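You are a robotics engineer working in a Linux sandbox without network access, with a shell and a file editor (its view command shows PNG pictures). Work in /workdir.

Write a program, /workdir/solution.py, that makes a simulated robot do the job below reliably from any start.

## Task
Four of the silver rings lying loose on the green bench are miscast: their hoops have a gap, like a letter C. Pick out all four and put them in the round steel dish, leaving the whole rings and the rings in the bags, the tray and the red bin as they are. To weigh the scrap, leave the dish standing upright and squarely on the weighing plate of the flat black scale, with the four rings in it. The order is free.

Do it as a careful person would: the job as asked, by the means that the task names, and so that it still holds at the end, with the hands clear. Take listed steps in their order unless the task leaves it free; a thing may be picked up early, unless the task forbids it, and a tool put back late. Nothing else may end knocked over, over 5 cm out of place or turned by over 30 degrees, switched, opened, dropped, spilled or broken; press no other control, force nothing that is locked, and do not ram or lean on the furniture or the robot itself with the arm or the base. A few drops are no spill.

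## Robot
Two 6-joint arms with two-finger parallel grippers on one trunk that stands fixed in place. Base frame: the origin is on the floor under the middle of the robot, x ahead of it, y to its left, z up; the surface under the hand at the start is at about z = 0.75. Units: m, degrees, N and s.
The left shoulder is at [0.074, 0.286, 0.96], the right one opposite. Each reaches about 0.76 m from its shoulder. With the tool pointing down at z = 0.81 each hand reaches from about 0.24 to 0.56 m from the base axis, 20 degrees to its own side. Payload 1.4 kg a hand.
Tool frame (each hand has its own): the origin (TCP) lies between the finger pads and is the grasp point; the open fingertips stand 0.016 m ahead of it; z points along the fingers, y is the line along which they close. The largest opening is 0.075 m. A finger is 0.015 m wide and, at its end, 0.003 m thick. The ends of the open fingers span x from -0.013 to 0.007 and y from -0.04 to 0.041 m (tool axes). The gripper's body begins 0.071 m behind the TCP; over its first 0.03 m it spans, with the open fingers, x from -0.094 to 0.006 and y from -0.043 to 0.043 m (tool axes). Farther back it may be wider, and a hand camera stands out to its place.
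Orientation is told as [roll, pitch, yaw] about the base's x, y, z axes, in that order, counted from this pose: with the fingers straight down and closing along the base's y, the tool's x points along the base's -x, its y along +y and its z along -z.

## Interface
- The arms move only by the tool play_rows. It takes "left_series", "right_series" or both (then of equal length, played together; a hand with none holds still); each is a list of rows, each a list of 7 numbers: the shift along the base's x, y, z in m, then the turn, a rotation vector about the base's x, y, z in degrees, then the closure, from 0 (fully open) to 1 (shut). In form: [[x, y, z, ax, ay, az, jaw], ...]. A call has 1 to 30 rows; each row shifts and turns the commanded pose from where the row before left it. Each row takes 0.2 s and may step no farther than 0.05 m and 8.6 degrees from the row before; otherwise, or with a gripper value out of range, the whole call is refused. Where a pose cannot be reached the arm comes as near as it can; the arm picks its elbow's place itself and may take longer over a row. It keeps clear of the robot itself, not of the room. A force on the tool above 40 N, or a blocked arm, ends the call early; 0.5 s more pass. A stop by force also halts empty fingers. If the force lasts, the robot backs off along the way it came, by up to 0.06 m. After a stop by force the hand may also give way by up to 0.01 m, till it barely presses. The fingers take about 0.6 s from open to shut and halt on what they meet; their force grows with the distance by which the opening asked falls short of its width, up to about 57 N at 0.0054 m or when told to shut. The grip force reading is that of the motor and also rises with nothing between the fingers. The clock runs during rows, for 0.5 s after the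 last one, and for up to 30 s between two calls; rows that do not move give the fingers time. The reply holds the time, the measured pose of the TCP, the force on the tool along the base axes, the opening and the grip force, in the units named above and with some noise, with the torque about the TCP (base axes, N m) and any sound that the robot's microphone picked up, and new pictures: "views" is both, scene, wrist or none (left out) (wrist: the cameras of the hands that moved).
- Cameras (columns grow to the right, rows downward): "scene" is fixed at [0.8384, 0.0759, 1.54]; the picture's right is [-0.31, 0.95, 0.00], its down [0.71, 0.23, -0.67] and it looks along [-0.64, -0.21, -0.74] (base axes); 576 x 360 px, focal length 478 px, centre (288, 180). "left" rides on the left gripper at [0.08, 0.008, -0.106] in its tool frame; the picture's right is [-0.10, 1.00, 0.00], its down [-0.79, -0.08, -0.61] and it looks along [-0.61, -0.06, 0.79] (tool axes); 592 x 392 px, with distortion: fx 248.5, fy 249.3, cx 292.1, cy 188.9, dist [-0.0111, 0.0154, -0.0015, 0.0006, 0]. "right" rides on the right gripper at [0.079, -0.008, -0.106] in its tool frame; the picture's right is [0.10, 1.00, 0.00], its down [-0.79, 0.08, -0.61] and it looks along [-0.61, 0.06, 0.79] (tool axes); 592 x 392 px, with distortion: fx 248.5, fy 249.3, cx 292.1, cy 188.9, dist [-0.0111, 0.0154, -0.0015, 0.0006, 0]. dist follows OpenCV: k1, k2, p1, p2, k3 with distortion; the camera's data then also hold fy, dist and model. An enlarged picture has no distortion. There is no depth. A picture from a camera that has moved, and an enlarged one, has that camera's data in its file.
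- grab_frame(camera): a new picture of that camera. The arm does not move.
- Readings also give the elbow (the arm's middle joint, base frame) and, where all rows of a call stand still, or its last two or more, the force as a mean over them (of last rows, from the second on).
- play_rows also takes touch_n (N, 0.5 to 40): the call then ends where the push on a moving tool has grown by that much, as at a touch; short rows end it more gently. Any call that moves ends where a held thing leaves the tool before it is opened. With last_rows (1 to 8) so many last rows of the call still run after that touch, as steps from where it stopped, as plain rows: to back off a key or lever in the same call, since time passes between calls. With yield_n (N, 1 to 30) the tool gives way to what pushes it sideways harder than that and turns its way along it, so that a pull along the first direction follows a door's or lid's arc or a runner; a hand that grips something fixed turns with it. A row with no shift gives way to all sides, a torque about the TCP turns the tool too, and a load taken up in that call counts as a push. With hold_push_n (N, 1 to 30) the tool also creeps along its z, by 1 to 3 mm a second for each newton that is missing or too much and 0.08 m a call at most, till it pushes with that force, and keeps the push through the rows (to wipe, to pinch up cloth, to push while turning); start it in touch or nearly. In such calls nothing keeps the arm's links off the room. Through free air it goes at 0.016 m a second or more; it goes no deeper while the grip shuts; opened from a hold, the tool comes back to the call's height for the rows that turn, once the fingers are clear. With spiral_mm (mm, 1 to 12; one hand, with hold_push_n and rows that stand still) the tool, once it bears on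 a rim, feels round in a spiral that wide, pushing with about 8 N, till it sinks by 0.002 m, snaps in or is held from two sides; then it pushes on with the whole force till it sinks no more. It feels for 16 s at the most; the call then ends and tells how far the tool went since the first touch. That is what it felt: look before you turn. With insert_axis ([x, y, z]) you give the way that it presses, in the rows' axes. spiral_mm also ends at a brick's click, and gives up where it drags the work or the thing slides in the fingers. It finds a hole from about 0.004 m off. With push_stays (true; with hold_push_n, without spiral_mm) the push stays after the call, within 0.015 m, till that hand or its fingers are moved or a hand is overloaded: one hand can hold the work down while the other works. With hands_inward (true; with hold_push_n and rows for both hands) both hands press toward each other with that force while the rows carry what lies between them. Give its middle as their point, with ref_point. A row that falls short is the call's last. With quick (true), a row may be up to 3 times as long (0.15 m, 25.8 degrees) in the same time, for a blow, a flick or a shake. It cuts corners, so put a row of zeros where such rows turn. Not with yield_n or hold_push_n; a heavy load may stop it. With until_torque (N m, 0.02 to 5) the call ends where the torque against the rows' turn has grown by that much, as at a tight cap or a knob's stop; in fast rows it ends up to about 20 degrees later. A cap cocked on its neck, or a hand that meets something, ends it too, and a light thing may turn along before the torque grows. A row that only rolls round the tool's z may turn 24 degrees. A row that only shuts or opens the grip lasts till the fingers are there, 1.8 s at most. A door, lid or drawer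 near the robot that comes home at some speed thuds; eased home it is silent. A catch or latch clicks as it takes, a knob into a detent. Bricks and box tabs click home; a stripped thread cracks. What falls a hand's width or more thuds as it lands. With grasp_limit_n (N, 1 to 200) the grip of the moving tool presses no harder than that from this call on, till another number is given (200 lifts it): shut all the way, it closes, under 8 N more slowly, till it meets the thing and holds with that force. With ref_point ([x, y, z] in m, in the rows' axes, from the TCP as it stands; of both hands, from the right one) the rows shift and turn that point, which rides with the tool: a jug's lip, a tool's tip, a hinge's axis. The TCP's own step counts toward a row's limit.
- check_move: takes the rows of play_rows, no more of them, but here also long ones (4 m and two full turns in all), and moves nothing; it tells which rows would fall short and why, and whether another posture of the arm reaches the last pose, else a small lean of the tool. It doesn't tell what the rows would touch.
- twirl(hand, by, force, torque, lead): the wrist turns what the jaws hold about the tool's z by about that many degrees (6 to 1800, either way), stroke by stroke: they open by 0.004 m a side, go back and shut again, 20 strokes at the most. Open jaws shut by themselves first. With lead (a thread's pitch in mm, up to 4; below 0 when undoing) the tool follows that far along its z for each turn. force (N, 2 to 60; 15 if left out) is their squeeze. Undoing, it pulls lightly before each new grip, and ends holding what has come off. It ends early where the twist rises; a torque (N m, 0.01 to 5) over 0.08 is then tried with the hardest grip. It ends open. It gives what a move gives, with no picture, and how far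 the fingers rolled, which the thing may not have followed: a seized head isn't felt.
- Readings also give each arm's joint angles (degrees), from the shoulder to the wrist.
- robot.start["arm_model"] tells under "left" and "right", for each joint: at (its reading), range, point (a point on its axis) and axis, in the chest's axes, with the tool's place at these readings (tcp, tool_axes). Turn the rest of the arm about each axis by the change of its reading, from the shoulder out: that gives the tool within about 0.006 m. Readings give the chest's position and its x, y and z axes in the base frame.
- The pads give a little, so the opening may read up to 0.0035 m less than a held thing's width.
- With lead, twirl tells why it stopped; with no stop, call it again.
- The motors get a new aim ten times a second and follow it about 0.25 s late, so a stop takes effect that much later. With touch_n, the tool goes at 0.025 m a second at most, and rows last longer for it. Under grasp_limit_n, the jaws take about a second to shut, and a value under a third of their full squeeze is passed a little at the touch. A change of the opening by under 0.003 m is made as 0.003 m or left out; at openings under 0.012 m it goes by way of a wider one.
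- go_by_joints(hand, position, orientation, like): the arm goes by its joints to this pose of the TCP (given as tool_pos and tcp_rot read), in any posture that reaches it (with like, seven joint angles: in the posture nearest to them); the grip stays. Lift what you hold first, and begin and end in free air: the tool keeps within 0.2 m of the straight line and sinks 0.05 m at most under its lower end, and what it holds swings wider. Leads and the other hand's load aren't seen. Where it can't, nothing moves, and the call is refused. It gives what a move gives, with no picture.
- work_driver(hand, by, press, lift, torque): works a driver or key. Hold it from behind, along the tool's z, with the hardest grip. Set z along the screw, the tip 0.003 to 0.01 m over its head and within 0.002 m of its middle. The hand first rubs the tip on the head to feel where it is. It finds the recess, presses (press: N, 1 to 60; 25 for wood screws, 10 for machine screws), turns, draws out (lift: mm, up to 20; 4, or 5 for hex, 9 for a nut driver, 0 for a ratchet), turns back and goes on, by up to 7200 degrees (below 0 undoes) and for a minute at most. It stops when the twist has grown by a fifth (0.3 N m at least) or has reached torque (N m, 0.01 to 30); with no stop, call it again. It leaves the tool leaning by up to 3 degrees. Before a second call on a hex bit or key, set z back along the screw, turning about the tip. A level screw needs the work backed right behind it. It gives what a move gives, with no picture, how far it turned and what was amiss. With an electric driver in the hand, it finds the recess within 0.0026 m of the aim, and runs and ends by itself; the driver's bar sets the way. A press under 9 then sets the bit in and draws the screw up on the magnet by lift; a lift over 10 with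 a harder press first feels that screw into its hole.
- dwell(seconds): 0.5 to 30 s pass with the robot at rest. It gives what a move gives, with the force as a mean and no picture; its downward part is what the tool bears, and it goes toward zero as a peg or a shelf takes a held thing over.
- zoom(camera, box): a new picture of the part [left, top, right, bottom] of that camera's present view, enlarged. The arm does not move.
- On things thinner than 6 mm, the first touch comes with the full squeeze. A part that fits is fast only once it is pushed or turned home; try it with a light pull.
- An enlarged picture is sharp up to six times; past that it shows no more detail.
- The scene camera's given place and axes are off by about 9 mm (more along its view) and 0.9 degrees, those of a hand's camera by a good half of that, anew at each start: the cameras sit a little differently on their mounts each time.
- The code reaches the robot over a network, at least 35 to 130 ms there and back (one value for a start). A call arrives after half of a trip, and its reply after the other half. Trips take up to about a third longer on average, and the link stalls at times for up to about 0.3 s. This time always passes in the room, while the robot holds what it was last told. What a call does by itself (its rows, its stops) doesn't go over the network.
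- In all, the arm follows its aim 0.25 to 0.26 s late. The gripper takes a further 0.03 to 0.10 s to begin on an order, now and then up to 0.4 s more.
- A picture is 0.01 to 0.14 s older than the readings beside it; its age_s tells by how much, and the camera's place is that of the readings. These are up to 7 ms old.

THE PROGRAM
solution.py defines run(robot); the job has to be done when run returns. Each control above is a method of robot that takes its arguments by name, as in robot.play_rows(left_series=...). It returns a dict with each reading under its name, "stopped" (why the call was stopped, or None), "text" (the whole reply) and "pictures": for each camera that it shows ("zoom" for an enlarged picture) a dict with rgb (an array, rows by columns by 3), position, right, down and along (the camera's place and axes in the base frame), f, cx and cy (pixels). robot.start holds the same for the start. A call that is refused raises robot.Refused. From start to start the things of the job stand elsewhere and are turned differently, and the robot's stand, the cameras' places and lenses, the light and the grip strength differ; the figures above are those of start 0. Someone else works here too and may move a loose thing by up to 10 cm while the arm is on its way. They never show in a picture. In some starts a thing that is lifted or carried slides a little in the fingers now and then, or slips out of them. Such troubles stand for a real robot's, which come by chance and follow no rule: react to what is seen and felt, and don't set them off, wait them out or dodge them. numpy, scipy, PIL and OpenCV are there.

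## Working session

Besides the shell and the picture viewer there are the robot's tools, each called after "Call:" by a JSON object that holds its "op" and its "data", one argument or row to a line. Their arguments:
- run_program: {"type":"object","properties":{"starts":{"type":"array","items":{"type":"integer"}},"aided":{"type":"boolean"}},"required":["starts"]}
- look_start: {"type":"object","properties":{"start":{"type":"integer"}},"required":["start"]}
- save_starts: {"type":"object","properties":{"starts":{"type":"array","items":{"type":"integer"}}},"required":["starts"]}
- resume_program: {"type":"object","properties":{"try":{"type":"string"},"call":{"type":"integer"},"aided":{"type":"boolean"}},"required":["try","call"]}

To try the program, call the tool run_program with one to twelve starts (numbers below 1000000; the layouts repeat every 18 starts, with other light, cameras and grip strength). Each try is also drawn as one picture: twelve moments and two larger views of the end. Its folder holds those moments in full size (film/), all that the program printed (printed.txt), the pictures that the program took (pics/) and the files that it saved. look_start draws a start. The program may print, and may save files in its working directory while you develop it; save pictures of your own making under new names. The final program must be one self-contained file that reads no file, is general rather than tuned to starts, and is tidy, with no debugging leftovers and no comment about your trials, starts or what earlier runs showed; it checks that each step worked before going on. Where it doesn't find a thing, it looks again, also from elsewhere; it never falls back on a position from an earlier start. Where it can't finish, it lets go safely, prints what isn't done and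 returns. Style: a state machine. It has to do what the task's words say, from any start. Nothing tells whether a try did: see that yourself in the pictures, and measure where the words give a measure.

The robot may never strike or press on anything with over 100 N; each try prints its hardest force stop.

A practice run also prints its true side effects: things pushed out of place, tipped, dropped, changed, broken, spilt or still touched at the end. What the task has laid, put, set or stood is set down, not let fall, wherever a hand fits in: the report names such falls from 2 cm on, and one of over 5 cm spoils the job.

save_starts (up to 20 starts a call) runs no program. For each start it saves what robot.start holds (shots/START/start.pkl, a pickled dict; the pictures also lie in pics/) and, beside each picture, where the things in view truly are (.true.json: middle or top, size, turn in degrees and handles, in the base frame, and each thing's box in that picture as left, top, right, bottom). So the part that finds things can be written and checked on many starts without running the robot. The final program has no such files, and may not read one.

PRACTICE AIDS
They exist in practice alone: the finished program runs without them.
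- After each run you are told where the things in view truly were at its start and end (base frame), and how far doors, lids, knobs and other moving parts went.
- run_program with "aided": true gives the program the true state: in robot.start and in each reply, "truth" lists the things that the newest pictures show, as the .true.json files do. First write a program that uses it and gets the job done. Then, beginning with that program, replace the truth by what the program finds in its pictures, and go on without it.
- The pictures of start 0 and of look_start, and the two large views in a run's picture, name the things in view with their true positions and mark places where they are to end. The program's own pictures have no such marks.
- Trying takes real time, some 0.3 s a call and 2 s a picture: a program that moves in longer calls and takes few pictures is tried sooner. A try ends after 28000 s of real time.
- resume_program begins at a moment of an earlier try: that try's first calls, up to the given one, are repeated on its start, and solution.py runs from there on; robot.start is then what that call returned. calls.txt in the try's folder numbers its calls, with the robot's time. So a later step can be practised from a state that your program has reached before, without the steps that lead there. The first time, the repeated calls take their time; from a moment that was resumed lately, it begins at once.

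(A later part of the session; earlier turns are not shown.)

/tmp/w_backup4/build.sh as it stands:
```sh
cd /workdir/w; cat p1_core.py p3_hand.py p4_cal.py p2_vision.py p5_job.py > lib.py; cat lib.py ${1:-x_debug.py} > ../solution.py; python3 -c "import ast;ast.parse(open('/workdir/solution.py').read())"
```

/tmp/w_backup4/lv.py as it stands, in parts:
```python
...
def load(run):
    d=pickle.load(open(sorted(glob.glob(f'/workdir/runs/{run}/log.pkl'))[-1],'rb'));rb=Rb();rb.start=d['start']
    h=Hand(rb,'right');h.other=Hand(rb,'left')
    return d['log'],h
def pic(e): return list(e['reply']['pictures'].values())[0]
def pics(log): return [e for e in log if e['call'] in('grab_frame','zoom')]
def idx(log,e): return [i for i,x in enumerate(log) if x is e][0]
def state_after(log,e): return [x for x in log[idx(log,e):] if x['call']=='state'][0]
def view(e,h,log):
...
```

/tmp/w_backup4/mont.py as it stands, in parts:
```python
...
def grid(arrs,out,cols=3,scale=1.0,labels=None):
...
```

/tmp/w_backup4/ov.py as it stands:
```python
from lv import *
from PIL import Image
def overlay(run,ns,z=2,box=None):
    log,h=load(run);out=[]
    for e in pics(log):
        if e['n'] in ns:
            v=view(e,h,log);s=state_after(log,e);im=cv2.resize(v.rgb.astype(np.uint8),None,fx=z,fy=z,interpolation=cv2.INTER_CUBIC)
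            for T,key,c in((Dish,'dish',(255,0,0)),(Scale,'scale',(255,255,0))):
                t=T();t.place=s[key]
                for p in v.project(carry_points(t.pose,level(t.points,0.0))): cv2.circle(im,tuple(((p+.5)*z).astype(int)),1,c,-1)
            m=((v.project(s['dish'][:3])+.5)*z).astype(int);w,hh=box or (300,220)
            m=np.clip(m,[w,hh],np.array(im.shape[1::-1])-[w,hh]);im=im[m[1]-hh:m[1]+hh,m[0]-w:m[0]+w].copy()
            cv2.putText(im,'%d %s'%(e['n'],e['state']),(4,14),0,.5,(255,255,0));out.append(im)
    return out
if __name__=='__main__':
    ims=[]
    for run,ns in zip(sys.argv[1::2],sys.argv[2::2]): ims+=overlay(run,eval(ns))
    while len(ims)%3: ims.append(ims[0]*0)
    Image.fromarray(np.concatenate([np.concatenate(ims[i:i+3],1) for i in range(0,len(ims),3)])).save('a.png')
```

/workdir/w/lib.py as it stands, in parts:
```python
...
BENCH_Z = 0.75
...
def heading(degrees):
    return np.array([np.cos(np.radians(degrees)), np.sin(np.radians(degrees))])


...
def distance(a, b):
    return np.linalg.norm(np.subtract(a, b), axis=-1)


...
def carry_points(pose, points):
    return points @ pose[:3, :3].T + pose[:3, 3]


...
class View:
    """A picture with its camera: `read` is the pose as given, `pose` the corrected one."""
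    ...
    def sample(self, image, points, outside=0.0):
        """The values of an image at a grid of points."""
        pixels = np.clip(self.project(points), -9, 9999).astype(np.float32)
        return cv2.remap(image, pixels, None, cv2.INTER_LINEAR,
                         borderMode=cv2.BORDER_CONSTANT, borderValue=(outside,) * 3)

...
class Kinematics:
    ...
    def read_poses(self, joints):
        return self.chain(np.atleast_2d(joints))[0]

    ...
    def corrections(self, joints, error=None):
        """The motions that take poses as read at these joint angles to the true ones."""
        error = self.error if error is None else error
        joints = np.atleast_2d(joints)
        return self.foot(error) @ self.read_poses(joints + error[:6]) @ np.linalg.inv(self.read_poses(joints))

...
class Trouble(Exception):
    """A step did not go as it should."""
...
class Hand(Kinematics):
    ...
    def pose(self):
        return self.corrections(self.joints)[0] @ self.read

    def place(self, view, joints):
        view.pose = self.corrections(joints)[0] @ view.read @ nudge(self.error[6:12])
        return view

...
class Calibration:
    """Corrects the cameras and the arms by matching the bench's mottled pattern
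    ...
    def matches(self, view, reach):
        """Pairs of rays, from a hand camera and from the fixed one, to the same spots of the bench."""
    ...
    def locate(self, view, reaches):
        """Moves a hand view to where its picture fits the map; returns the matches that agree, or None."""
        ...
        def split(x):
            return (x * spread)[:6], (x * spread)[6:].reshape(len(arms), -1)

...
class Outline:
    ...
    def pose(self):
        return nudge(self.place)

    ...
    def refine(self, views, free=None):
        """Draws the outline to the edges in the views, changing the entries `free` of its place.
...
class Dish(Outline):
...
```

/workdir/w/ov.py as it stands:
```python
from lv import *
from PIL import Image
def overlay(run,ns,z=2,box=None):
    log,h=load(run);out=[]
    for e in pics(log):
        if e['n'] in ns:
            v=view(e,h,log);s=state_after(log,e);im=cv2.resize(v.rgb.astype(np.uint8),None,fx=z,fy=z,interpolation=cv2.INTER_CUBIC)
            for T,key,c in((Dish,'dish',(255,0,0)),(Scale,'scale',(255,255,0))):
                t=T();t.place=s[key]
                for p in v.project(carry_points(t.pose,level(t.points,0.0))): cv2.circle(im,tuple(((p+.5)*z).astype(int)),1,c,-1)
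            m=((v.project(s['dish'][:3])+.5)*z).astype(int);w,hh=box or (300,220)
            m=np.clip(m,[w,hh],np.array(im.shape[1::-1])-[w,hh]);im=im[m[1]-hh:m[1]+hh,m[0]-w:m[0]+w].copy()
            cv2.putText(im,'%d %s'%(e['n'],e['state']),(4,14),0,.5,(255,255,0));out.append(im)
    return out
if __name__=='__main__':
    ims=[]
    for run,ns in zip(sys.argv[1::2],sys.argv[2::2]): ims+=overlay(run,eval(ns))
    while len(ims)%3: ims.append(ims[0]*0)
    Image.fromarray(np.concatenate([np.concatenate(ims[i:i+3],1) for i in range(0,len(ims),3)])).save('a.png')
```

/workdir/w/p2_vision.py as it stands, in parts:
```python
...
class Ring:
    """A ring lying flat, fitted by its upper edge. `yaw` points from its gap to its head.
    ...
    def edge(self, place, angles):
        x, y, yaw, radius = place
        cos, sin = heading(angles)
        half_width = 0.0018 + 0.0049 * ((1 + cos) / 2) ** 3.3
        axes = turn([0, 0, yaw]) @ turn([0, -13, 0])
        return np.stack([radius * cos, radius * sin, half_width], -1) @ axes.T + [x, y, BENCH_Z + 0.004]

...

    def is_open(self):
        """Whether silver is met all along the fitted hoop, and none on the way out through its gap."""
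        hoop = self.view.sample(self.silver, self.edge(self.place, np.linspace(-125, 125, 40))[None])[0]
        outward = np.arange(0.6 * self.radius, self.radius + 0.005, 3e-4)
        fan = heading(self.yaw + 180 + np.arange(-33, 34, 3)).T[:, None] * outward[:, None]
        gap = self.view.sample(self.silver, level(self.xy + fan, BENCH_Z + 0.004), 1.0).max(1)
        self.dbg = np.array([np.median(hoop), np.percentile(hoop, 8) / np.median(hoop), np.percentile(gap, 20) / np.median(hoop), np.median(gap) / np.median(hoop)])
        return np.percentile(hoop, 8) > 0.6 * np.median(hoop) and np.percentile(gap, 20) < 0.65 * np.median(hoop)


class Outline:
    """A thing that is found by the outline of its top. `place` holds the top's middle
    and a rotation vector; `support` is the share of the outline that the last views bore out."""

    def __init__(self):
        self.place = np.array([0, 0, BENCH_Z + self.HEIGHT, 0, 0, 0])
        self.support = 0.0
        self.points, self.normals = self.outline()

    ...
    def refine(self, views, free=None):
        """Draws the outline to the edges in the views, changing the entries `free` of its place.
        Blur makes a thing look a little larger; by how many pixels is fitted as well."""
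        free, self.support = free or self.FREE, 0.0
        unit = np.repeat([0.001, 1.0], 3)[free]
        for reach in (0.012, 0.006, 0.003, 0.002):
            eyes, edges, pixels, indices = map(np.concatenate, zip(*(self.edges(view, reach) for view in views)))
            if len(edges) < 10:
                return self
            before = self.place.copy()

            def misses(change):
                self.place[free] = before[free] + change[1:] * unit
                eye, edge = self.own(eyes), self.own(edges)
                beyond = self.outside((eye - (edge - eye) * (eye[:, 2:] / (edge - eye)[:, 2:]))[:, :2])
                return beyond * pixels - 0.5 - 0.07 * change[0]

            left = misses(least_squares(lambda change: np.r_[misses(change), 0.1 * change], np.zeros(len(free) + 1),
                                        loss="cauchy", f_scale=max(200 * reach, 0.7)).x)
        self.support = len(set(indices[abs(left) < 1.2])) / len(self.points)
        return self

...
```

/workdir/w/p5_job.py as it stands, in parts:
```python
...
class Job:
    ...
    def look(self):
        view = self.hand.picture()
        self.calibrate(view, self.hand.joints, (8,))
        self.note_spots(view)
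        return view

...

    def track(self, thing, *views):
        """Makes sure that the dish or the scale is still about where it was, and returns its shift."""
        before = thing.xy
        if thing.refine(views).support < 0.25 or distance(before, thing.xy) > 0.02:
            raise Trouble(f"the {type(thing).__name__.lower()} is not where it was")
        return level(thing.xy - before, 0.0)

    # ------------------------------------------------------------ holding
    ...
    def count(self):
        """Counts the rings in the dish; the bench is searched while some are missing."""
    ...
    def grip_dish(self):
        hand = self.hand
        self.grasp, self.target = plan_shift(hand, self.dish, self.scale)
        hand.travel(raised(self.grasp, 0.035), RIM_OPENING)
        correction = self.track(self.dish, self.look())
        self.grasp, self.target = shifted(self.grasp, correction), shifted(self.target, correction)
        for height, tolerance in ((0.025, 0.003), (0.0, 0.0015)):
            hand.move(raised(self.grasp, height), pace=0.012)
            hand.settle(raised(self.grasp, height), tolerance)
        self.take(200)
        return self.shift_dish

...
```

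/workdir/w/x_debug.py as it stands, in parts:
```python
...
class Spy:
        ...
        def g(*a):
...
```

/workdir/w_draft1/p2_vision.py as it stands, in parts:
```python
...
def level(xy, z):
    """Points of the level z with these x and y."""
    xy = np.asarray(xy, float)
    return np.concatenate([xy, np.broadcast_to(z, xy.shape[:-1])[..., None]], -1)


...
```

```bash
cd /workdir/runs; grep -v "pinch\|carry\|lay" 014_start131/notes.txt; head -22 014_start149/notes.txt; grep -h "size_up\|grip_dish" 014_start133/notes.txt 014_start151/notes.txt
```

```text
3 7s map_bench 
18 42s survey dish [517.4 -55.8 792.    0.    0.    0. ] 1.00 scale [486.2 132.9] -0.0 1.00 spots [[180, 120], [275, -48], [301, 50], [423, -219], [391, -249], [645, 74], [662, 101]] mount [-0.3 -9.4  0.6]
21 56s size_up off [  49.5 -187.1  -18. ] dish 1.00 scale 0.65
29 70s grip_dish w 4.3 dish [522.9 -56.9 792. ] 0.48 lean 17
31 80s shift_dish 
35 90s set_down 
37 93s size_up off [1.2 0.8 0. ] dish 0.78 scale 0.51
40 96s count dish [470.1 132.3 810. ] 0.83 scores [16]
44 108s inspect [176.3 114.6] y338 r8.2 f0.33 [ 43  97 101 103] False
47 112s inspect [275.3 -53. ] y308 r9.3 f0.43 [39 92  4  5] True
51 120s approach [274.8 -50.1] y308 r9.3 f0.48 [42 93 -1  0] True
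70 157s inspect [301.3  41.3] y71 r10.9 f0.43 [45 95  0  1] True
74 169s approach [301.6  42. ] y71 r10.9 f0.41 [49 93 -2  0] True
89 201s inspect [ 389.2 -255. ] y274 r8.7 f0.38 [ 43  84  94 100] False
92 204s inspect [ 423.6 -220.3] y301 r9.3 f0.42 [41 92  3  5] True
96 213s approach [ 423.1 -220.7] y301 r9.3 f0.47 [44 93  0  3] True
113 252s inspect [643.4  71.1] y311 r11.1 f0.30 [35 17 95 96] False
113 252s inspect [643.4  71.1] y311 r11.1 f0.30 [35 17 95 96] False
113 252s inspect [643.4  71.1] y311 r11.1 f0.30 [35 17 95 96] False
113 252s inspect [643.4  71.1] y311 r11.1 f0.30 [35 17 95 96] False
116 259s size_up off [1.7 0.9 0. ] dish 0.73 scale 0.52
119 262s count dish [468.2 131.  810. ] 0.88 scores [82 78 78 39]
135 302s survey dish [468.7 129.8 810.    0.    0.    0. ] 1.00 scale [485.9 129.6] -0.4 0.93 spots [[181, 115], [391, -251], [640, 70], [569, 264], [662, 96]] mount [ 0.8 -8.6 -2.9]
138 315s size_up off [1.7 1.  0. ] dish 0.79 scale 0.53
141 318s count dish [468.9 130.5 810. ] 0.87 scores [83 79 78 36]
145 332s inspect [176.4 115.6] y336 r8.2 f0.37 [43 96 90 91] False
148 338s inspect [ 390.2 -254.3] y318 r8.3 f0.37 [ 41  72 107 108] False
148 338s inspect [ 390.2 -254.3] y318 r8.3 f0.37 [ 41  72 107 108] False
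153 350s inspect [642.6  70.3] y304 r11.4 f0.30 [35 16 95 97] False
153 350s inspect [642.6  70.3] y304 r11.4 f0.30 [35 16 95 97] False
153 350s inspect [642.6  70.3] y304 r11.4 f0.30 [35 16 95 97] False
153 350s inspect [642.6  70.3] y304 r11.4 f0.30 [35 16 95 97] False
156 356s size_up off [1.6 0.8 0. ] dish 0.77 scale 0.52
159 360s count dish [468.7 130.4 810. ] 0.84 scores [83 79 78 41]
175 401s survey dish [468.8 128.8 810.    0.    0.    0. ] 1.00 scale [485.6 128.5] -0.4 0.94 spots [[182, 114], [388, -248], [636, 69], [660, 95]] mount [ 1.8 -6.8 -4.6]
178 416s size_up off [1.6 0.9 0. ] dish 0.78 scale 0.54
181 419s count dish [468.5 129.5 810. ] 0.87 scores [83 79 77 39]
185 431s inspect [178.  114.7] y338 r8.2 f0.34 [ 43  97 103 103] False
189 441s inspect [ 391.7 -255.1] y60 r8.9 f0.36 [ 42  77 113 114] False
193 448s inspect [642.1  69.3] y304 r11.3 f0.30 [35 19 96 97] False
193 448s inspect [642.1  69.3] y304 r11.3 f0.30 [35 19 96 97] False
193 448s inspect [642.1  69.3] y304 r11.3 f0.30 [35 19 96 97] False
193 448s inspect [642.1  69.3] y304 r11.3 f0.30 [35 19 96 97] False
196 454s size_up off [1.6 0.9 0. ] dish 0.78 scale 0.54
199 457s count dish [468.3 128.8 810. ] 0.88 scores [83 79 78 39]
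215 499s survey dish [468.5 128.1 810.    0.    0.    0. ] 1.00 scale [485.2 128.5] -0.5 0.93 spots [[168, -98], [184, 112], [391, -246], [642, 68], [661, 93]] mount [ 2.2 -6.  -5.5]
218 512s size_up off [1.6 0.9 0. ] dish 0.78 scale 0.55
221 515s count dish [468.4 128.6 810. ] 0.89 scores [82 80 76 41]
226 526s inspect [ 164.9 -100. ] y-1 r9.3 f0.13 [ 42  73 104 105] False
230 534s inspect [178.3 114.4] y338 r8.1 f0.34 [ 42  97 103 103] False
233 540s inspect [ 390.4 -251.9] y219 r9.2 f0.37 [ 43  62  95 102] False
237 547s inspect [639.2  71.4] y289 r11.5 f0.30 [36 37 95 97] False
237 547s inspect [639.2  71.4] y289 r11.5 f0.30 [36 37 95 97] False
237 547s inspect [639.2  71.4] y289 r11.5 f0.30 [36 37 95 97] False
237 547s inspect [639.2  71.4] y289 r11.5 f0.30 [36 37 95 97] False
240 552s size_up off [ 1.2 -0.2  0. ] dish 0.70 scale 0.81
243 556s count dish [469.9 126.5 810. ] 0.64 scores [85 84 82 25]
245 565s finish 
3 6s map_bench 
18 41s survey dish [512.9 -51.1 792.    0.    0.    0. ] 1.00 scale [480.4 137.9] 0.6 1.00 spots [[273, -44], [297, 54], [175, 122], [499, 226], [388, -244], [420, -215], [634, 79], [660, 109]] mount [-2.9  1.4 11.4]
21 54s size_up off [  49.  -185.7  -18. ] dish 1.00 scale 0.63
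29 69s grip_dish w 4.2 dish [519.1 -55.3 792. ] 0.52 lean 17
32 80s shift_dish 
36 90s set_down 
38 93s size_up off [-2.8  5.7  0. ] dish 0.86 scale 0.46
46 106s grip_dish w 2.7 dish [462.8 138.2 810. ] 0.53 lean 17
49 111s shift_dish 
53 122s set_down 
55 124s size_up off [-5.4  0.5  0. ] dish 0.82 scale 0.49
61 135s grip_dish w 2.7 dish [460.2 133.  810. ] 0.53 lean 17
65 142s shift_dish 
69 152s set_down 
71 155s size_up off [-2.6  2.   0. ] dish 0.84 scale 0.48
74 158s count dish [461.5 134.2 810. ] 0.81 scores [18]
79 171s inspect [173.5 115.6] y340 r8.3 f0.40 [51 97  0  5] True
84 178s approach [174.7 115.9] y340 r8.3 f0.32 [48 96 82 82] False
88 187s pinch w 17.4 lean 25 rel 20
92 196s carry w 17.4 dish [464.4 129.3 810. ] 0.80 lean 20
96 205s lay 
99 208s inspect [273.3 -51.8] y308 r9.3 f0.42 [44 96  4  5] True
21 55s size_up off [  45.3 -193.5  -18. ] dish 1.00 scale 0.64
24 grip_dish RAISED the dish is not where it was
44 114s size_up off [  45.7 -195.6  -18. ] dish 1.00 scale 0.65
51 125s grip_dish w 5.4 dish [560.7 -12.9 792. ] 0.31 lean 17
62 152s size_up off [ 1.2 -2.6  0. ] dish 0.79 scale 0.42
159 379s size_up off [ 2.8 -3.2  0. ] dish 0.70 scale 0.68
21 57s size_up off [  44.2 -194.3  -18. ] dish 1.00 scale 0.64
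32 74s grip_dish w 5.3 dish [552.8  -9.3 792. ] 0.60 lean 17
44 105s size_up off [1.9 0.6 0. ] dish 0.77 scale 0.48
143 330s size_up off [ 3.7 -0.1  0. ] dish 0.67 scale 0.71
```

```bash
cd /workdir/w; cat > mv.py <<'EOF'
from lv import *
ims=[];labs=[]
for run,ns in zip(sys.argv[2::2],sys.argv[3::2]):
    log,h=load(run)
    for e in pics(log):
        if e['n'] in eval(ns): ims.append(pic(e)['rgb']);labs.append('%s %d %s'%(run[-8:],e['n'],e['state']))
cols=int(sys.argv[1]);grid(ims,'/workdir/w/a.png',cols,min(1,3/cols),labs)
EOF
python3 mv.py 3 014_start131 '[43,44,145,185,230]' 014_start149 '[78,79,84]' 013_start113 '[42]'
```

```text
(no output)
```

View /workdir/w/a.png

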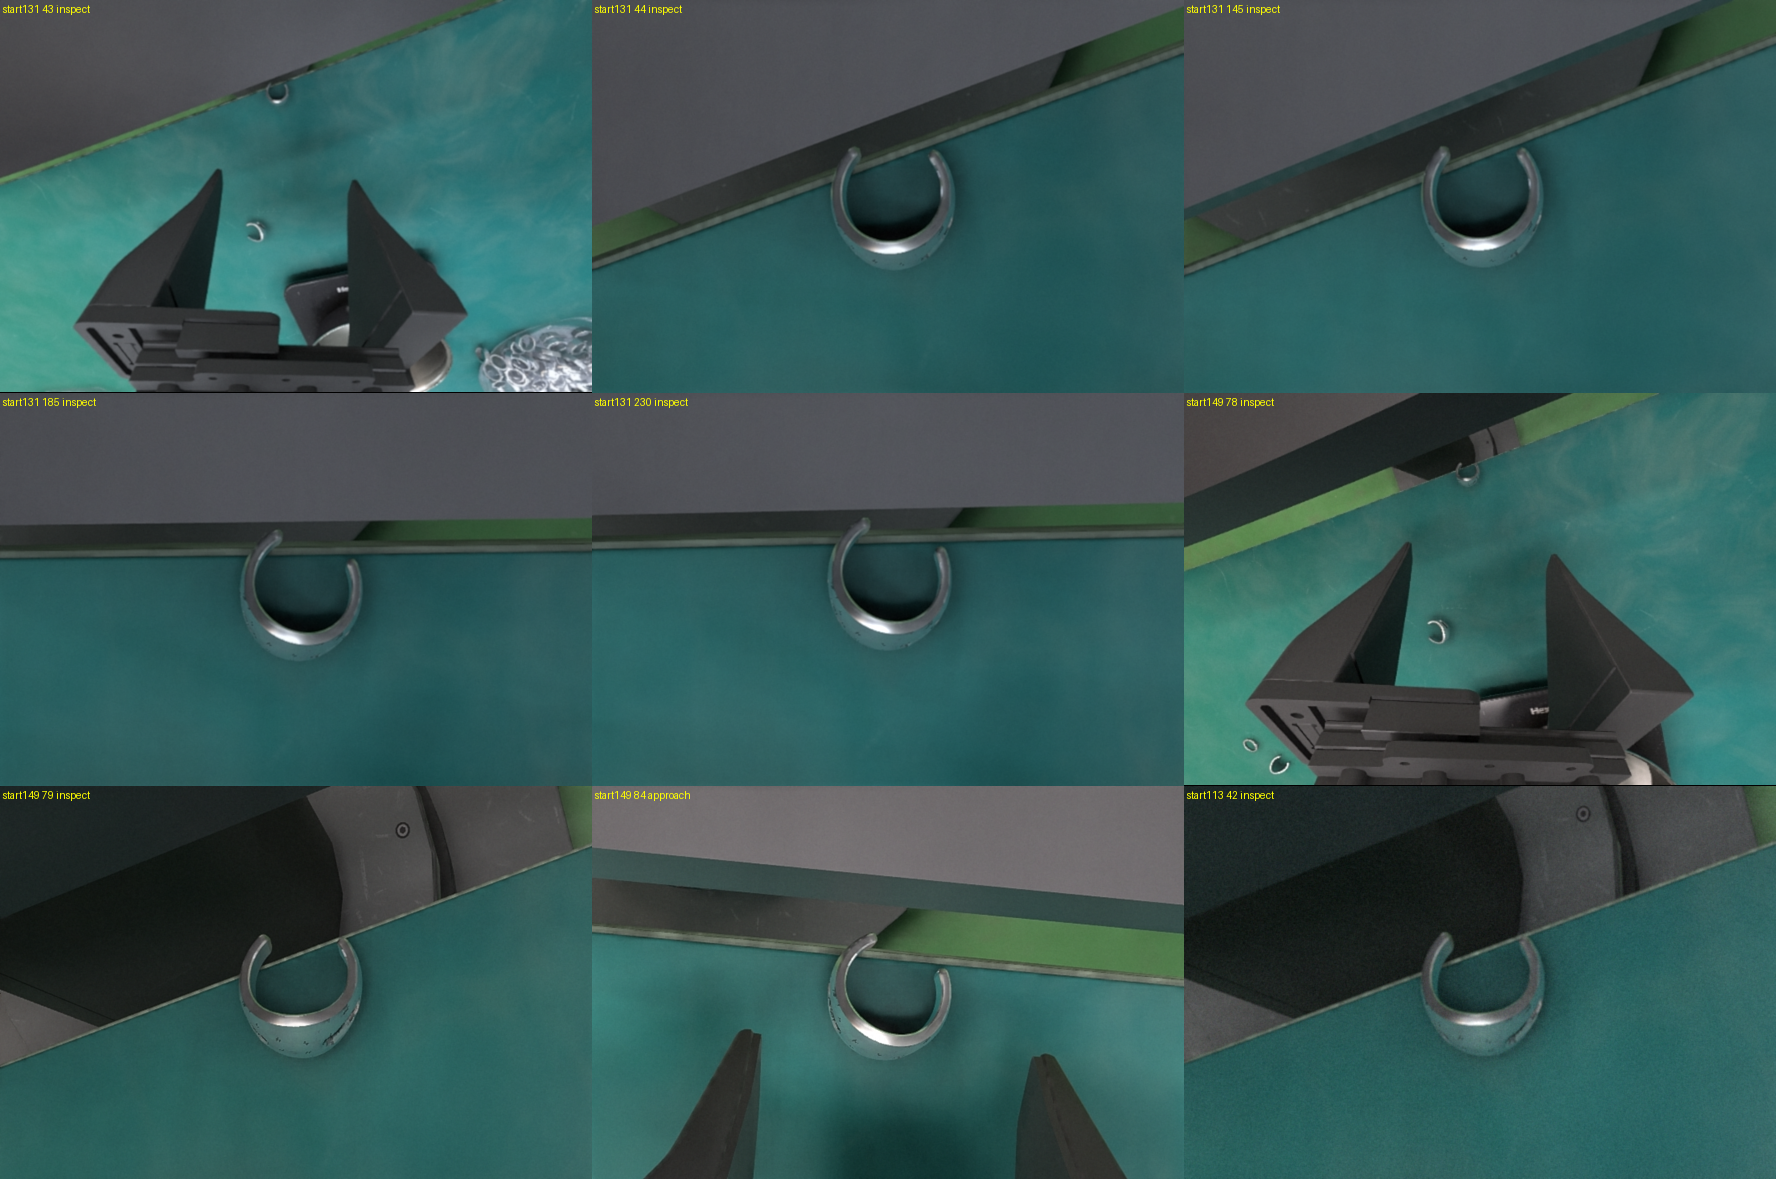

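```bash
cd /workdir/w; python3 - <<'EOF'
s=open('p2_vision.py').read()
old=s[s.index('    def is_open(self):'):s.index('class Outline:')]
new='''    def is_open(self):
        """Whether silver is met all along the fitted hoop, and none on the way out through its gap.
        What runs straight along the base's y, as the bench's edge does, is not counted."""
        hoop = self.view.sample(self.silver, self.edge(self.place, np.linspace(-125, 125, 40))[None])[0]
        outward = np.arange(0.6 * self.radius, self.radius + 0.005, 3e-4)
        fan = self.xy + heading(self.yaw + 180 + np.arange(-33, 34, 3)).T[:, None] * outward[:, None]
        lines = [self.view.sample(self.silver, level(fan + [0, 0.002 * k], BENCH_Z + 0.004)) for k in range(-12, 13)]
        gap = (lines[12] - np.percentile(lines, 65, axis=0)).max(1)
        self.dbg = np.array([np.median(hoop), np.percentile(hoop, 8) / np.median(hoop), np.percentile(gap, 20) / np.median(hoop), np.median(gap) / np.median(hoop)])
        return np.percentile(hoop, 8) > 0.6 * np.median(hoop) and np.percentile(gap, 20) < 0.45 * np.median(hoop)


'''
open('p2_vision.py','w').write(s.replace(old,new))
EOF
sh build.sh; cat > t39.py <<'EOF'
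from lv import *
import glob,os,types
from multiprocessing import Pool
def one(run):
    log,h=load(run);o=[]
    for e in pics(log):
        if e['call']=='zoom' and e['state'] in('inspect','approach'):
            s=state_after(log,e)
            if s.get('ring') is None: continue
            v=view(e,h,log);r=Ring(v,s['ring'][:2]);op=r.is_open()
            o.append((run,e['n'],e['state'],(r.xy*1e3).round(),round(r.fit,2),(r.dbg*100).astype(int),bool(op and r.found)))
    return o
runs=[r.split('/')[3] for r in sorted(glob.glob('/workdir/runs/%s/log.pkl'%sys.argv[1]))]
with Pool(4) as p: R=sum(p.map(one,runs),[])
T=[r for r in R if r[-1]];F=[r for r in R if not r[-1]]
print(len(T),'open; worst:');[print(*r) for r in sorted(T,key=lambda r:-r[5][2])[:10]];[print(*r) for r in sorted(T,key=lambda r:r[5][1])[:3]]
print(len(F),'not open:');[print(*r) for r in sorted(F,key=lambda r:r[5][2])[:26]]
EOF
nproc; python3 t39.py '01*'
```

```text
2
169 open; worst:
013_start115 45 inspect [222.  74.] 0.4 [45 98 10 11] True
010_start108 50 approach [196.  95.] 0.44 [42 97  8 10] True
013_start115 49 approach [222.  74.] 0.44 [45 98  8  9] True
014_start151 51 inspect [220.  74.] 0.4 [45 96  8 10] True
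013_start126 84 approach [194.  94.] 0.43 [42 96  7  8] True
014_start133 72 approach [230.  73.] 0.42 [44 98  7  9] True
014_start151 55 approach [221.  74.] 0.42 [45 98  7  9] True
010_start104 40 inspect [378. -25.] 0.41 [42 89  5  5] True
010_start105 88 approach [ 380. -152.] 0.48 [48 92  5  5] True
014_start133 68 inspect [230.  75.] 0.37 [45 96  5  7] True
010_start101 44 approach [267. -44.] 0.35 [43 66  0  2] True
013_start118 68 approach [300. -41.] 0.38 [37 74 -4 -1] True
014_start133 139 approach [436.  68.] 0.35 [43 76 -4 -3] True
51 not open:
010_start101 321 inspect [563. 266.] 0.15 [ 36  13 -68 -33] False
014_start131 226 inspect [ 172. -101.] 0.21 [ 36  95 -14 -10] False
010_start101 183 inspect [402.  53.] 0.11 [12  0 -2  4] False
010_start101 187 inspect [431. 207.] 0.13 [36  0  0  0] False
010_start101 264 inspect [435. 207.] 0.19 [29  0  0  0] False
010_start101 315 inspect [412. 202.] 0.13 [41  0  0  0] False
010_start106 21 inspect [ 164. -111.] 0.27 [45 90  0 55] False
010_start106 43 inspect [152. 106.] 0.18 [46 90  0  0] False
010_start101 261 inspect [399. 215.] 0.16 [45 94  1  2] False
010_start101 190 inspect [448.  23.] 0.23 [49 59  2  2] False
013_start113 183 inspect [160.  22.] 0.15 [44 92  3  3] False
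010_start101 196 inspect [557. 265.] 0.15 [40 69  5 13] False
010_start101 324 inspect [690. 345.] 0.26 [36 79  6  7] False
010_start101 193 inspect [471. 209.] 0.15 [37 12 11 14] False
010_start101 318 inspect [447. 211.] 0.14 [42 12 13 14] False
010_start101 229 inspect [561.  31.] 0.16 [38  2 30 34] False
010_start101 154 inspect [559.  46.] 0.25 [37 94 32 33] False
010_start101 258 inspect [394.  47.] 0.35 [41 88 85 86] False
013_start113 113 inspect [638.  79.] 0.3 [39 24 87 87] False
014_start131 89 inspect [ 389. -255.] 0.38 [42 80 90 97] False
014_start131 233 inspect [ 390. -252.] 0.37 [43 60 90 97] False
010_start101 222 inspect [ 376. -250.] 0.35 [45 80 91 94] False
010_start101 312 inspect [ 379. -249.] 0.39 [47 68 91 94] False
014_start131 113 inspect [643.  71.] 0.3 [35 18 91 92] False
014_start131 153 inspect [643.  70.] 0.3 [35 17 91 93] False
014_start131 193 inspect [642.  69.] 0.3 [35 19 91 92] False
```

```bash
cd /workdir/w; python3 - <<'EOF'
s=open('p2_vision.py').read()
old=s[s.index('    def is_open(self):'):s.index('class Outline:')]
new='''    def contrast(self, points):
        """The silver at a grid of points, less what runs straight along the base's y like the bench's edge."""
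        lines = [self.view.sample(self.silver, points + [0, 0.002 * k, 0]) for k in range(-12, 13)]
        return lines[12] - np.percentile(lines, 65, axis=0)

    def is_open(self):
        """Whether silver is met all along the fitted hoop, and none on the way out through its gap."""
        points = self.edge(self.place, np.linspace(-125, 125, 40))[None]
        least, usual = np.percentile(self.view.sample(self.silver, points), [8, 50])
        outward = np.arange(0.6 * self.radius, self.radius + 0.005, 3e-4)
        fan = self.xy + heading(self.yaw + 180 + np.arange(-33, 34, 3)).T[:, None] * outward[:, None]
        gap = np.percentile(self.contrast(level(fan, BENCH_Z + 0.004)).max(1), 20)
        self.dbg = np.array([usual, least / usual, gap / usual, np.median(self.contrast(points)) / usual])
        return min(least, np.median(self.contrast(points))) > 0.55 * usual and gap < 0.4 * usual


'''
open('p2_vision.py','w').write(s.replace(old,new))
EOF
sh build.sh; sed -i 's/\[:3\]\]$/[:3]];[print(*r) for r in sorted(T,key=lambda r:r[5][3])[:6]]/; s/\[:26\]/[:19]/; s/Pool(4)/Pool(2)/' t39.py; python3 t39.py '01*'; python3 ov.py 014_start133 '[24,47]' 014_start151 '[24]' 014_start149 '[24,41,58]'
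```

```text
169 open; worst:
013_start115 45 inspect [222.  74.] 0.4 [45 98 10 90] True
010_start108 50 approach [196.  95.] 0.44 [42 97  8 95] True
013_start115 49 approach [222.  74.] 0.44 [45 98  8 94] True
014_start151 51 inspect [220.  74.] 0.4 [45 96  8 88] True
013_start126 84 approach [194.  94.] 0.43 [42 96  7 93] True
014_start133 72 approach [230.  73.] 0.42 [44 98  7 89] True
014_start151 55 approach [221.  74.] 0.42 [45 98  7 92] True
010_start104 40 inspect [378. -25.] 0.41 [42 89  5 91] True
010_start105 88 approach [ 380. -152.] 0.48 [48 92  5 94] True
014_start133 68 inspect [230.  75.] 0.37 [45 96  5 94] True
010_start101 44 approach [267. -44.] 0.35 [43 66  0 91] True
013_start118 68 approach [300. -41.] 0.38 [37 74 -4 92] True
014_start133 139 approach [436.  68.] 0.35 [43 76 -4 86] True
013_start115 73 approach [431.  70.] 0.35 [44 79 -3 80] True
010_start100 67 approach [299.  13.] 0.42 [41 84 -6 82] True
010_start109 42 inspect [357.  90.] 0.37 [47 95  1 82] True
013_start126 126 inspect [332. -63.] 0.39 [44 96 -1 82] True
013_start127 91 inspect [354.  98.] 0.39 [42 94  1 82] True
014_start151 79 approach [428.  70.] 0.35 [45 77 -5 82] True
51 not open:
010_start101 321 inspect [563. 266.] 0.15 [ 36  13 -68  17] False
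014_start131 226 inspect [ 172. -101.] 0.21 [ 36  95 -14  -5] False
010_start101 183 inspect [402.  53.] 0.11 [12  0 -2 62] False
010_start101 187 inspect [431. 207.] 0.13 [36  0  0 86] False
010_start101 264 inspect [435. 207.] 0.19 [29  0  0 89] False
010_start101 315 inspect [412. 202.] 0.13 [41  0  0 39] False
010_start106 21 inspect [ 164. -111.] 0.27 [45 90  0  0] False
010_start106 43 inspect [152. 106.] 0.18 [46 90  0  0] False
010_start101 261 inspect [399. 215.] 0.16 [45 94  1  0] False
010_start101 190 inspect [448.  23.] 0.23 [49 59  2 -6] False
013_start113 183 inspect [160.  22.] 0.15 [44 92  3  0] False
010_start101 196 inspect [557. 265.] 0.15 [40 69  5 19] False
010_start101 324 inspect [690. 345.] 0.26 [36 79  6  3] False
010_start101 193 inspect [471. 209.] 0.15 [37 12 11 94] False
010_start101 318 inspect [447. 211.] 0.14 [42 12 13 97] False
010_start101 229 inspect [561.  31.] 0.16 [38  2 30 60] False
010_start101 154 inspect [559.  46.] 0.25 [37 94 32 28] False
010_start101 258 inspect [394.  47.] 0.35 [41 88 85 86] False
013_start113 113 inspect [638.  79.] 0.3 [39 24 87 87] False
```

View /workdir/w/a.png

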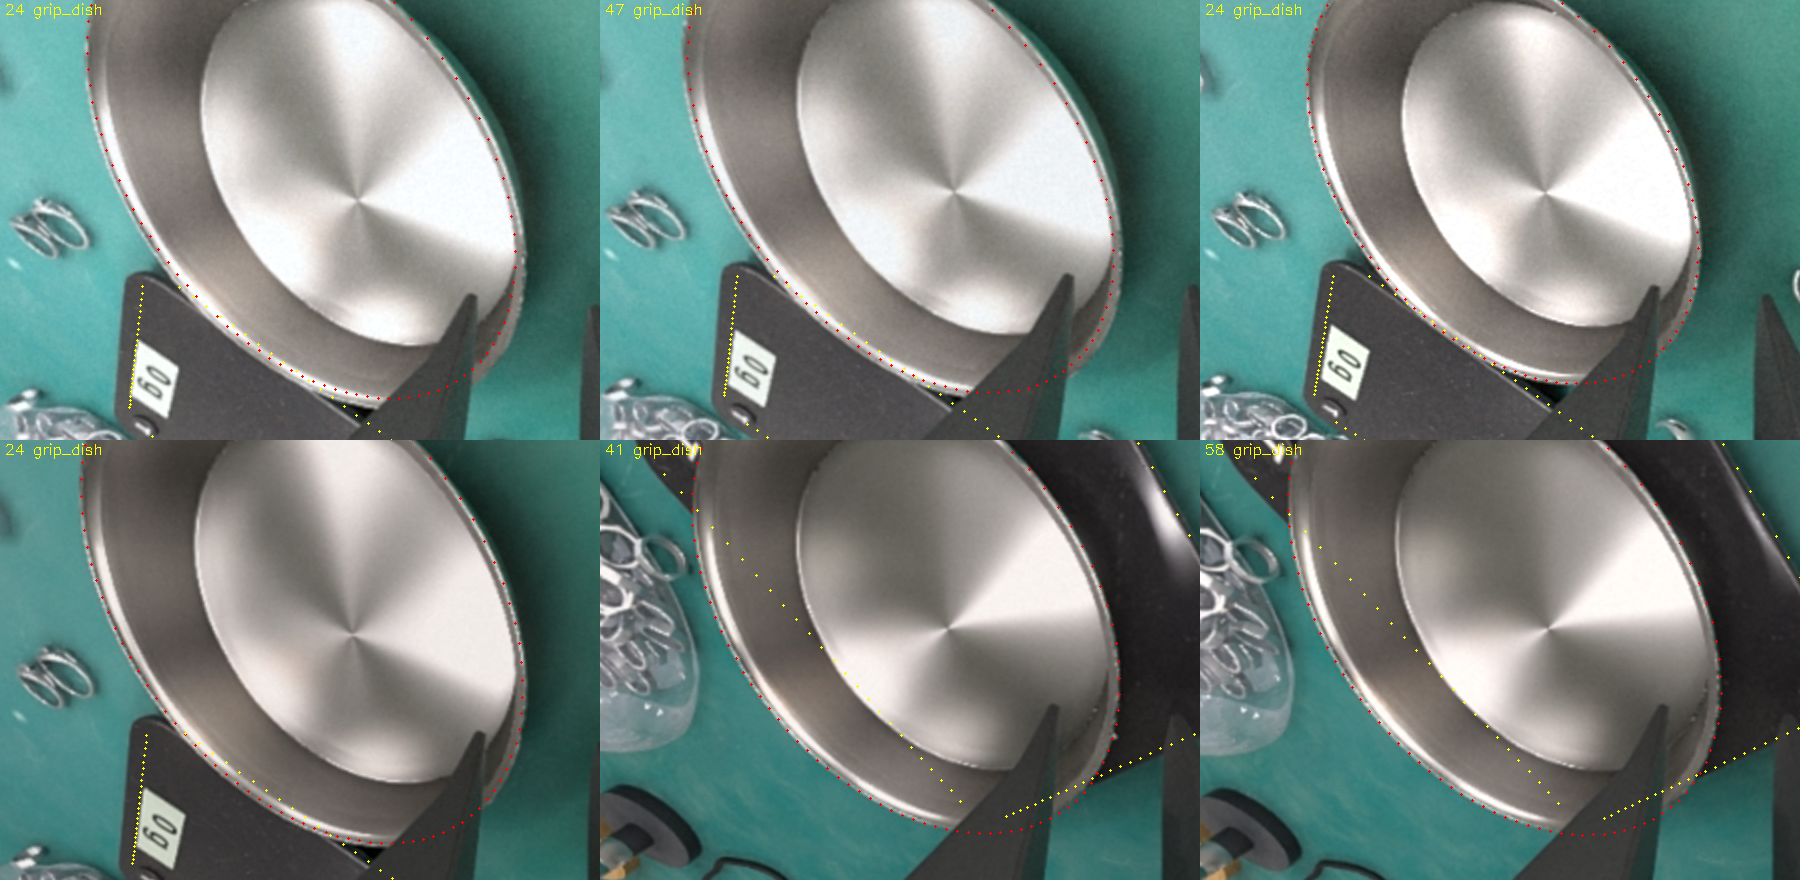

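```bash
cd /workdir/w; cat > t40.py <<'EOF'
from lv import *
import glob,os
for run in sorted(glob.glob('/workdir/runs/01[034]*/log.pkl')):
    run=run.split('/')[3];log,h=load(run)
    for e in pics(log):
        if e['state']=='grip_dish':
            prev=[x for x in log[:idx(log,e)] if x['call']=='state'][-1];s=state_after(log,e)
            v=view(e,h,log);g=h.corrections(e['joints'])[0]@h.read_poses(e['joints'])[0];g=g[:3,3]+0.035*g[:3,2]
            o=''
            for free in([0,1],[0,1,2],[0,1,2,3,4]):
                d=Dish();d.place=prev['dish'].copy();b=d.pose;d.refine([v],free)
                o+=' | %s %.2f'%((carry_points(d.pose@np.linalg.inv(b),g)-g)*1e3,d.support)
            print(run[4:],e['n'],o,d.place[3:5])
EOF
python3 t40.py
```

```text
start100 105  | [-0.3 -0.4  0. ] 0.66 | [ 0.6 -0.2 -1. ] 0.67 | [ 1.5  0.3 -2.6] 0.68 [-0.1 -0.7]
start101 106  | [ 1.  -2.4  0. ] 0.57 | [ 1.1 -2.3 -0.1] 0.57 | [ 1.2 -2.2 -0.7] 0.57 [ 0.1 -0.2]
start101 331  | [ 1.5 -2.4  0. ] 0.53 | [ 0.7 -1.8  1.1] 0.53 | [ 0.9 -2.1  1. ] 0.53 [-0.1 -0.2]
start102 108  | [0.4 0.3 0. ] 0.64 | [ 1.   0.3 -0.7] 0.64 | [ 2.1  0.5 -2.7] 0.66 [-0.1 -0.7]
start103 109  | [ 1.1 -0.5  0. ] 0.60 | [ 0.8 -0.5  0.2] 0.60 | [ 2.5  0.2 -2.6] 0.62 [-0.1 -1. ]
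start104 103  | [0.3 2.  0. ] 0.68 | [ 0.4  2.  -0.1] 0.68 | [ 1.3  2.3 -2. ] 0.69 [-0.  -0.8]
start105 108  | [-0.9  0.8  0. ] 0.68 | [-0.2  0.9 -0.7] 0.68 | [ 0.4  1.1 -1.7] 0.68 [-0.3 -0.5]
start106 116  | [ 1.7 -2.1  0. ] 0.54 | [ 2.4 -1.6 -1.1] 0.54 | [ 2.5 -1.7 -1. ] 0.54 [0.2 0.1]
start107 114  | [-0.5  1.4  0. ] 0.70 | [ 0.4  1.5 -0.9] 0.70 | [ 0.8  1.6 -1.7] 0.70 [ 0.  -0.3]
start108 113  | [ 1.4 -1.6  0. ] 0.58 | [ 2.6 -1.1 -1.5] 0.59 | [ 2.7 -1.1 -1.8] 0.59 [ 0.2 -0.1]
start109 114  | [-0.8  2.3  0. ] 0.64 | [-0.7  2.3 -0.2] 0.64 | [ 0.4  2.5 -1.9] 0.66 [-0.1 -0.6]
start101 24  | [ 4.6 -1.9  0. ] 0.58 | [ 3.9 -2.3  0.8] 0.58 | [ 4.  -2.1  0.2] 0.58 [ 0.1 -0.2]
start113 24  | [5.2 0.9 0. ] 0.47 | [ 3.5 -0.4  2.4] 0.58 | [4.3 0.2 0.2] 0.57 [ 0.8 -0.4]
start115 24  | [ 7.5 -1.9  0. ] 0.31 | [ 4.8 -4.6  4.4] 0.56 | [ 5.1 -3.7  2. ] 0.58 [ 0.4 -0.8]
start115 138  | [0.1 0.1 0. ] 0.69 | [-1.4 -0.9  2.1] 0.68 | [-0.1  0.3 -1.1] 0.68 [ 0.5 -1. ]
start118 24  | [ 4.6 -2.6  0. ] 0.62 | [ 3.3 -3.8  2.1] 0.60 | [ 3.5 -3.3  0.5] 0.61 [ 0.5 -0.4]
start126 24  | [ 5.  -1.8  0. ] 0.72 | [ 4.2 -2.2  0.9] 0.72 | [ 4.7 -2.1 -0.1] 0.73 [ 0.4 -0.3]
start126 39  | [-0.9  1.2  0. ] 0.67 | [-0.8  1.   0.1] 0.67 | [-0.4  1.7 -1.5] 0.67 [0.9 0.1]
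start127 24  | [0. 0. 0.] 0.00 | [0. 0. 0.] 0.00 | [0. 0. 0.] 0.00 [0. 0.]
start127 47  | [ 3.3 -1.7  0. ] 0.53 | [ 2.2 -2.   1.3] 0.53 | [ 2.5 -1.9  0.3] 0.54 [ 0.3 -0.3]
start131 24  | [ 5.5 -1.2  0. ] 0.48 | [ 3.6 -3.   2.9] 0.62 | [ 4.5 -2.4  0.8] 0.62 [ 0.7 -0.4]
start133 24  | [ 6.7 -3.8  0. ] 0.22 | [ 2.  -5.8  5.2] 0.52 | [ 2.2 -5.   2.9] 0.53 [ 0.3 -0.7]
start133 47  | [ 3.7 -0.7  0. ] 0.31 | [ 0.4 -4.1  4.9] 0.54 | [ 1.  -3.2  2.3] 0.54 [ 0.4 -0.7]
start149 24  | [ 6.2 -4.2  0. ] 0.53 | [ 4.7 -5.   2.2] 0.54 | [ 4.7 -4.5  0.5] 0.54 [ 0.3 -0.5]
start149 41  | [-1.3 -0.   0. ] 0.53 | [-0.8  0.4 -0.8] 0.52 | [-0.7  0.8 -2. ] 0.53 [ 0.7 -0. ]
start149 58  | [-0.4  0.9  0. ] 0.53 | [ 0.4  1.5 -1.2] 0.54 | [ 0.4  1.9 -2.3] 0.56 [0.9 0.1]
start151 24  | [ 5.6 -2.   0. ] 0.62 | [ 4.4 -3.1  2. ] 0.61 | [ 4.9 -2.6 -0.1] 0.62 [ 0.5 -0.5]
```

```bash
cd /workdir/w; cat > t41.py <<'EOF'
from lv import *
import glob,os
for run in sorted(glob.glob('/workdir/runs/01[34]*/log.pkl')):
    run=run.split('/')[3];log,h=load(run)
    sc=[e for e in pics(log) if e['kw']['camera']=='scene'][0]
    for e in pics(log):
        if e['state']=='grip_dish':
            s=state_after(log,e);v0=View(pic(sc));v0.pose=s['scene'];cal=Calibration(v0);o=''
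            for reaches in((8,),(30,6)):
                v=view(e,h,log);b=v.pose.copy();n=len(cal.matches(v,reaches[0])[0]);r=cal.locate(v,reaches)
                m=np.linalg.inv(b)@v.pose
                o+=' | %d %s %s %s'%(n,r and len(r[0]),(v.pose[:3,3]-b[:3,3])*1e3,Rotation.from_matrix(m[:3,:3]).as_rotvec(degrees=True))
            print(run[4:],e['n'],e['joints'].round(),o)
EOF
python3 t41.py
```

```text
start101 24 [ 24.  13. 131.  16.  92. -80.]  | 29 27 [-1.2  0.4  0.6] [ 0.2  0.2 -0.1] | 32 28 [-1.2  0.6  1. ] [ 0.2  0.3 -0.2]
start113 24 [ 34.  29. 108.  26.  91. -86.]  | 30 28 [-1.6 -0.2 -1.7] [-0.1  0.3  0. ] | 33 27 [-1.4  0.2 -0.7] [ 0.1  0.4 -0. ]
start115 24 [ 36.  39.  92.  30.  90. -89.]  | 27 26 [ 0.2  0.9 -0.7] [0.  0.4 0.1] | 27 25 [ 0.1  0.2 -0.1] [-0.1  0.2  0. ]
start115 138 [42. 57. 53. 50. 87. 82.]  | 37 37 [-0.3  0.9  0.5] [ 0.3  0.  -0.3] | 38 37 [-0.9  0.7  0.7] [ 0.3  0.1 -0.3]
start118 24 [ 35.  23. 117.  21.  91. -83.]  | 28 27 [-1.2  0.3 -1. ] [-0.1  0.1  0. ] | 27 27 [-1.2 -0.1 -1.4] [-0.2  0.1  0.1]
start126 24 [ 17.  10. 137.  18.  91. -82.]  | 30 26 [-1.8  0.8  1.4] [ 0.3  0.3 -0.2] | 28 26 [-2.2  1.1  1.7] [ 0.5  0.3 -0.3]
start126 39 [ 52.  29. 105.  31.  90. -84.]  | 37 36 [-0.3  0.1  0.5] [0.1 0.1 0.1] | 36 36 [-0.5 -0.1  0.3] [0.1 0.  0.1]
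start127 24 [ 26.  37.  96.  32.  92. -90.]  | 36 31 [-1.4 -1.1  0.2] [ 0.  -0.1 -0.1] | 36 33 [-1.9 -0.4  0.8] [ 0.3 -0.1 -0.1]
start127 47 [ 16.  42.  86.  36.  92. -91.]  | 36 28 [-0.8 -0.2 -1.6] [-0.1 -0.   0.1] | 35 29 [-1.2 -0.1 -2.2] [-0.2 -0.1  0.1]
start131 24 [ 35.  30. 108.  26.  91. -85.]  | 37 36 [-2.   0.5 -1. ] [ 0.   0.2 -0.1] | 35 34 [-2.1  0.2 -1.1] [-0.   0.1 -0.1]
start133 24 [ 36.  40.  90.  31.  90. -88.]  | 28 27 [-1.   1.  -0.3] [0.  0.2 0. ] | 29 29 [-1.1  1.2 -0.9] [-0.1  0.2 -0. ]
start133 47 [ 35.  40.  90.  31.  90. -88.]  | 30 28 [-0.8  1.6 -0.6] [0.1 0.2 0.1] | 27 25 [-0.6  1.6 -1.2] [-0.1  0.2 -0. ]
start149 24 [ 35.  29. 108.  26.  92. -85.]  | 27 27 [-1.   0.3 -0.5] [-0.   0.1  0.1] | 24 25 [-1.3  0.1 -0.4] [ 0. -0.  0.]
start149 41 [ 52.  43.  79.  40.  91. -86.]  | 44 44 [ 0.3 -1.  -0.3] [-0.1 -0.1  0.2] | 41 42 [ 0.2 -1.5 -0.9] [-0.2 -0.2  0.2]
start149 58 [ 52.  42.  82.  39.  91. -86.]  | 42 42 [-0.3 -1.  -0.6] [-0.1 -0.1  0.2] | 40 41 [-0.3 -1.2 -0.8] [-0.2 -0.1  0.2]
start151 24 [ 36.  39.  90.  32.  90. -89.]  | 34 32 [-0.5  0.9 -0.7] [-0.1  0.2  0. ] | 32 30 [-0.5  1.2 -0.5] [-0.   0.2  0. ]
```

```bash
cd /workdir/w; python3 - <<'EOF'
def sub(f,a,b,n=1):
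    s=open(f).read();assert s.count(a)==n,(f,a,s.count(a));open(f,'w').write(s.replace(a,b))
sub('p5_job.py','''    def track(self, thing, *views):
        """Makes sure that the dish or the scale is still about where it was, and returns its shift."""
        before = thing.xy
        if thing.refine(views).support < 0.25 or distance(before, thing.xy) > 0.02:
            raise Trouble(f"the {type(thing).__name__.lower()} is not where it was")
        return level(thing.xy - before, 0.0)
''','''    def track(self, thing, *views, free=None):
        """Makes sure that the dish or the scale is still about where it was, and returns its level shift."""
        before = thing.place[:3].copy()
        if thing.refine(views, free).support < 0.25 or distance(before, thing.place[:3]) > 0.02:
            raise Trouble(f"the {type(thing).__name__.lower()} is not where it was")
        thing.place[2] = before[2]
        return thing.place[:3] - before
''')
sub('p5_job.py','correction = self.track(self.dish, self.look())','correction = self.track(self.dish, self.look(), free=[0, 1, 2])')
sub('p2_vision.py','abs(left) < 1.2]','abs(left) < 1 + 0.0005 * pixels]')
EOF
sh build.sh /tmp/tail_fault.py
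```

```text
(no output)
```

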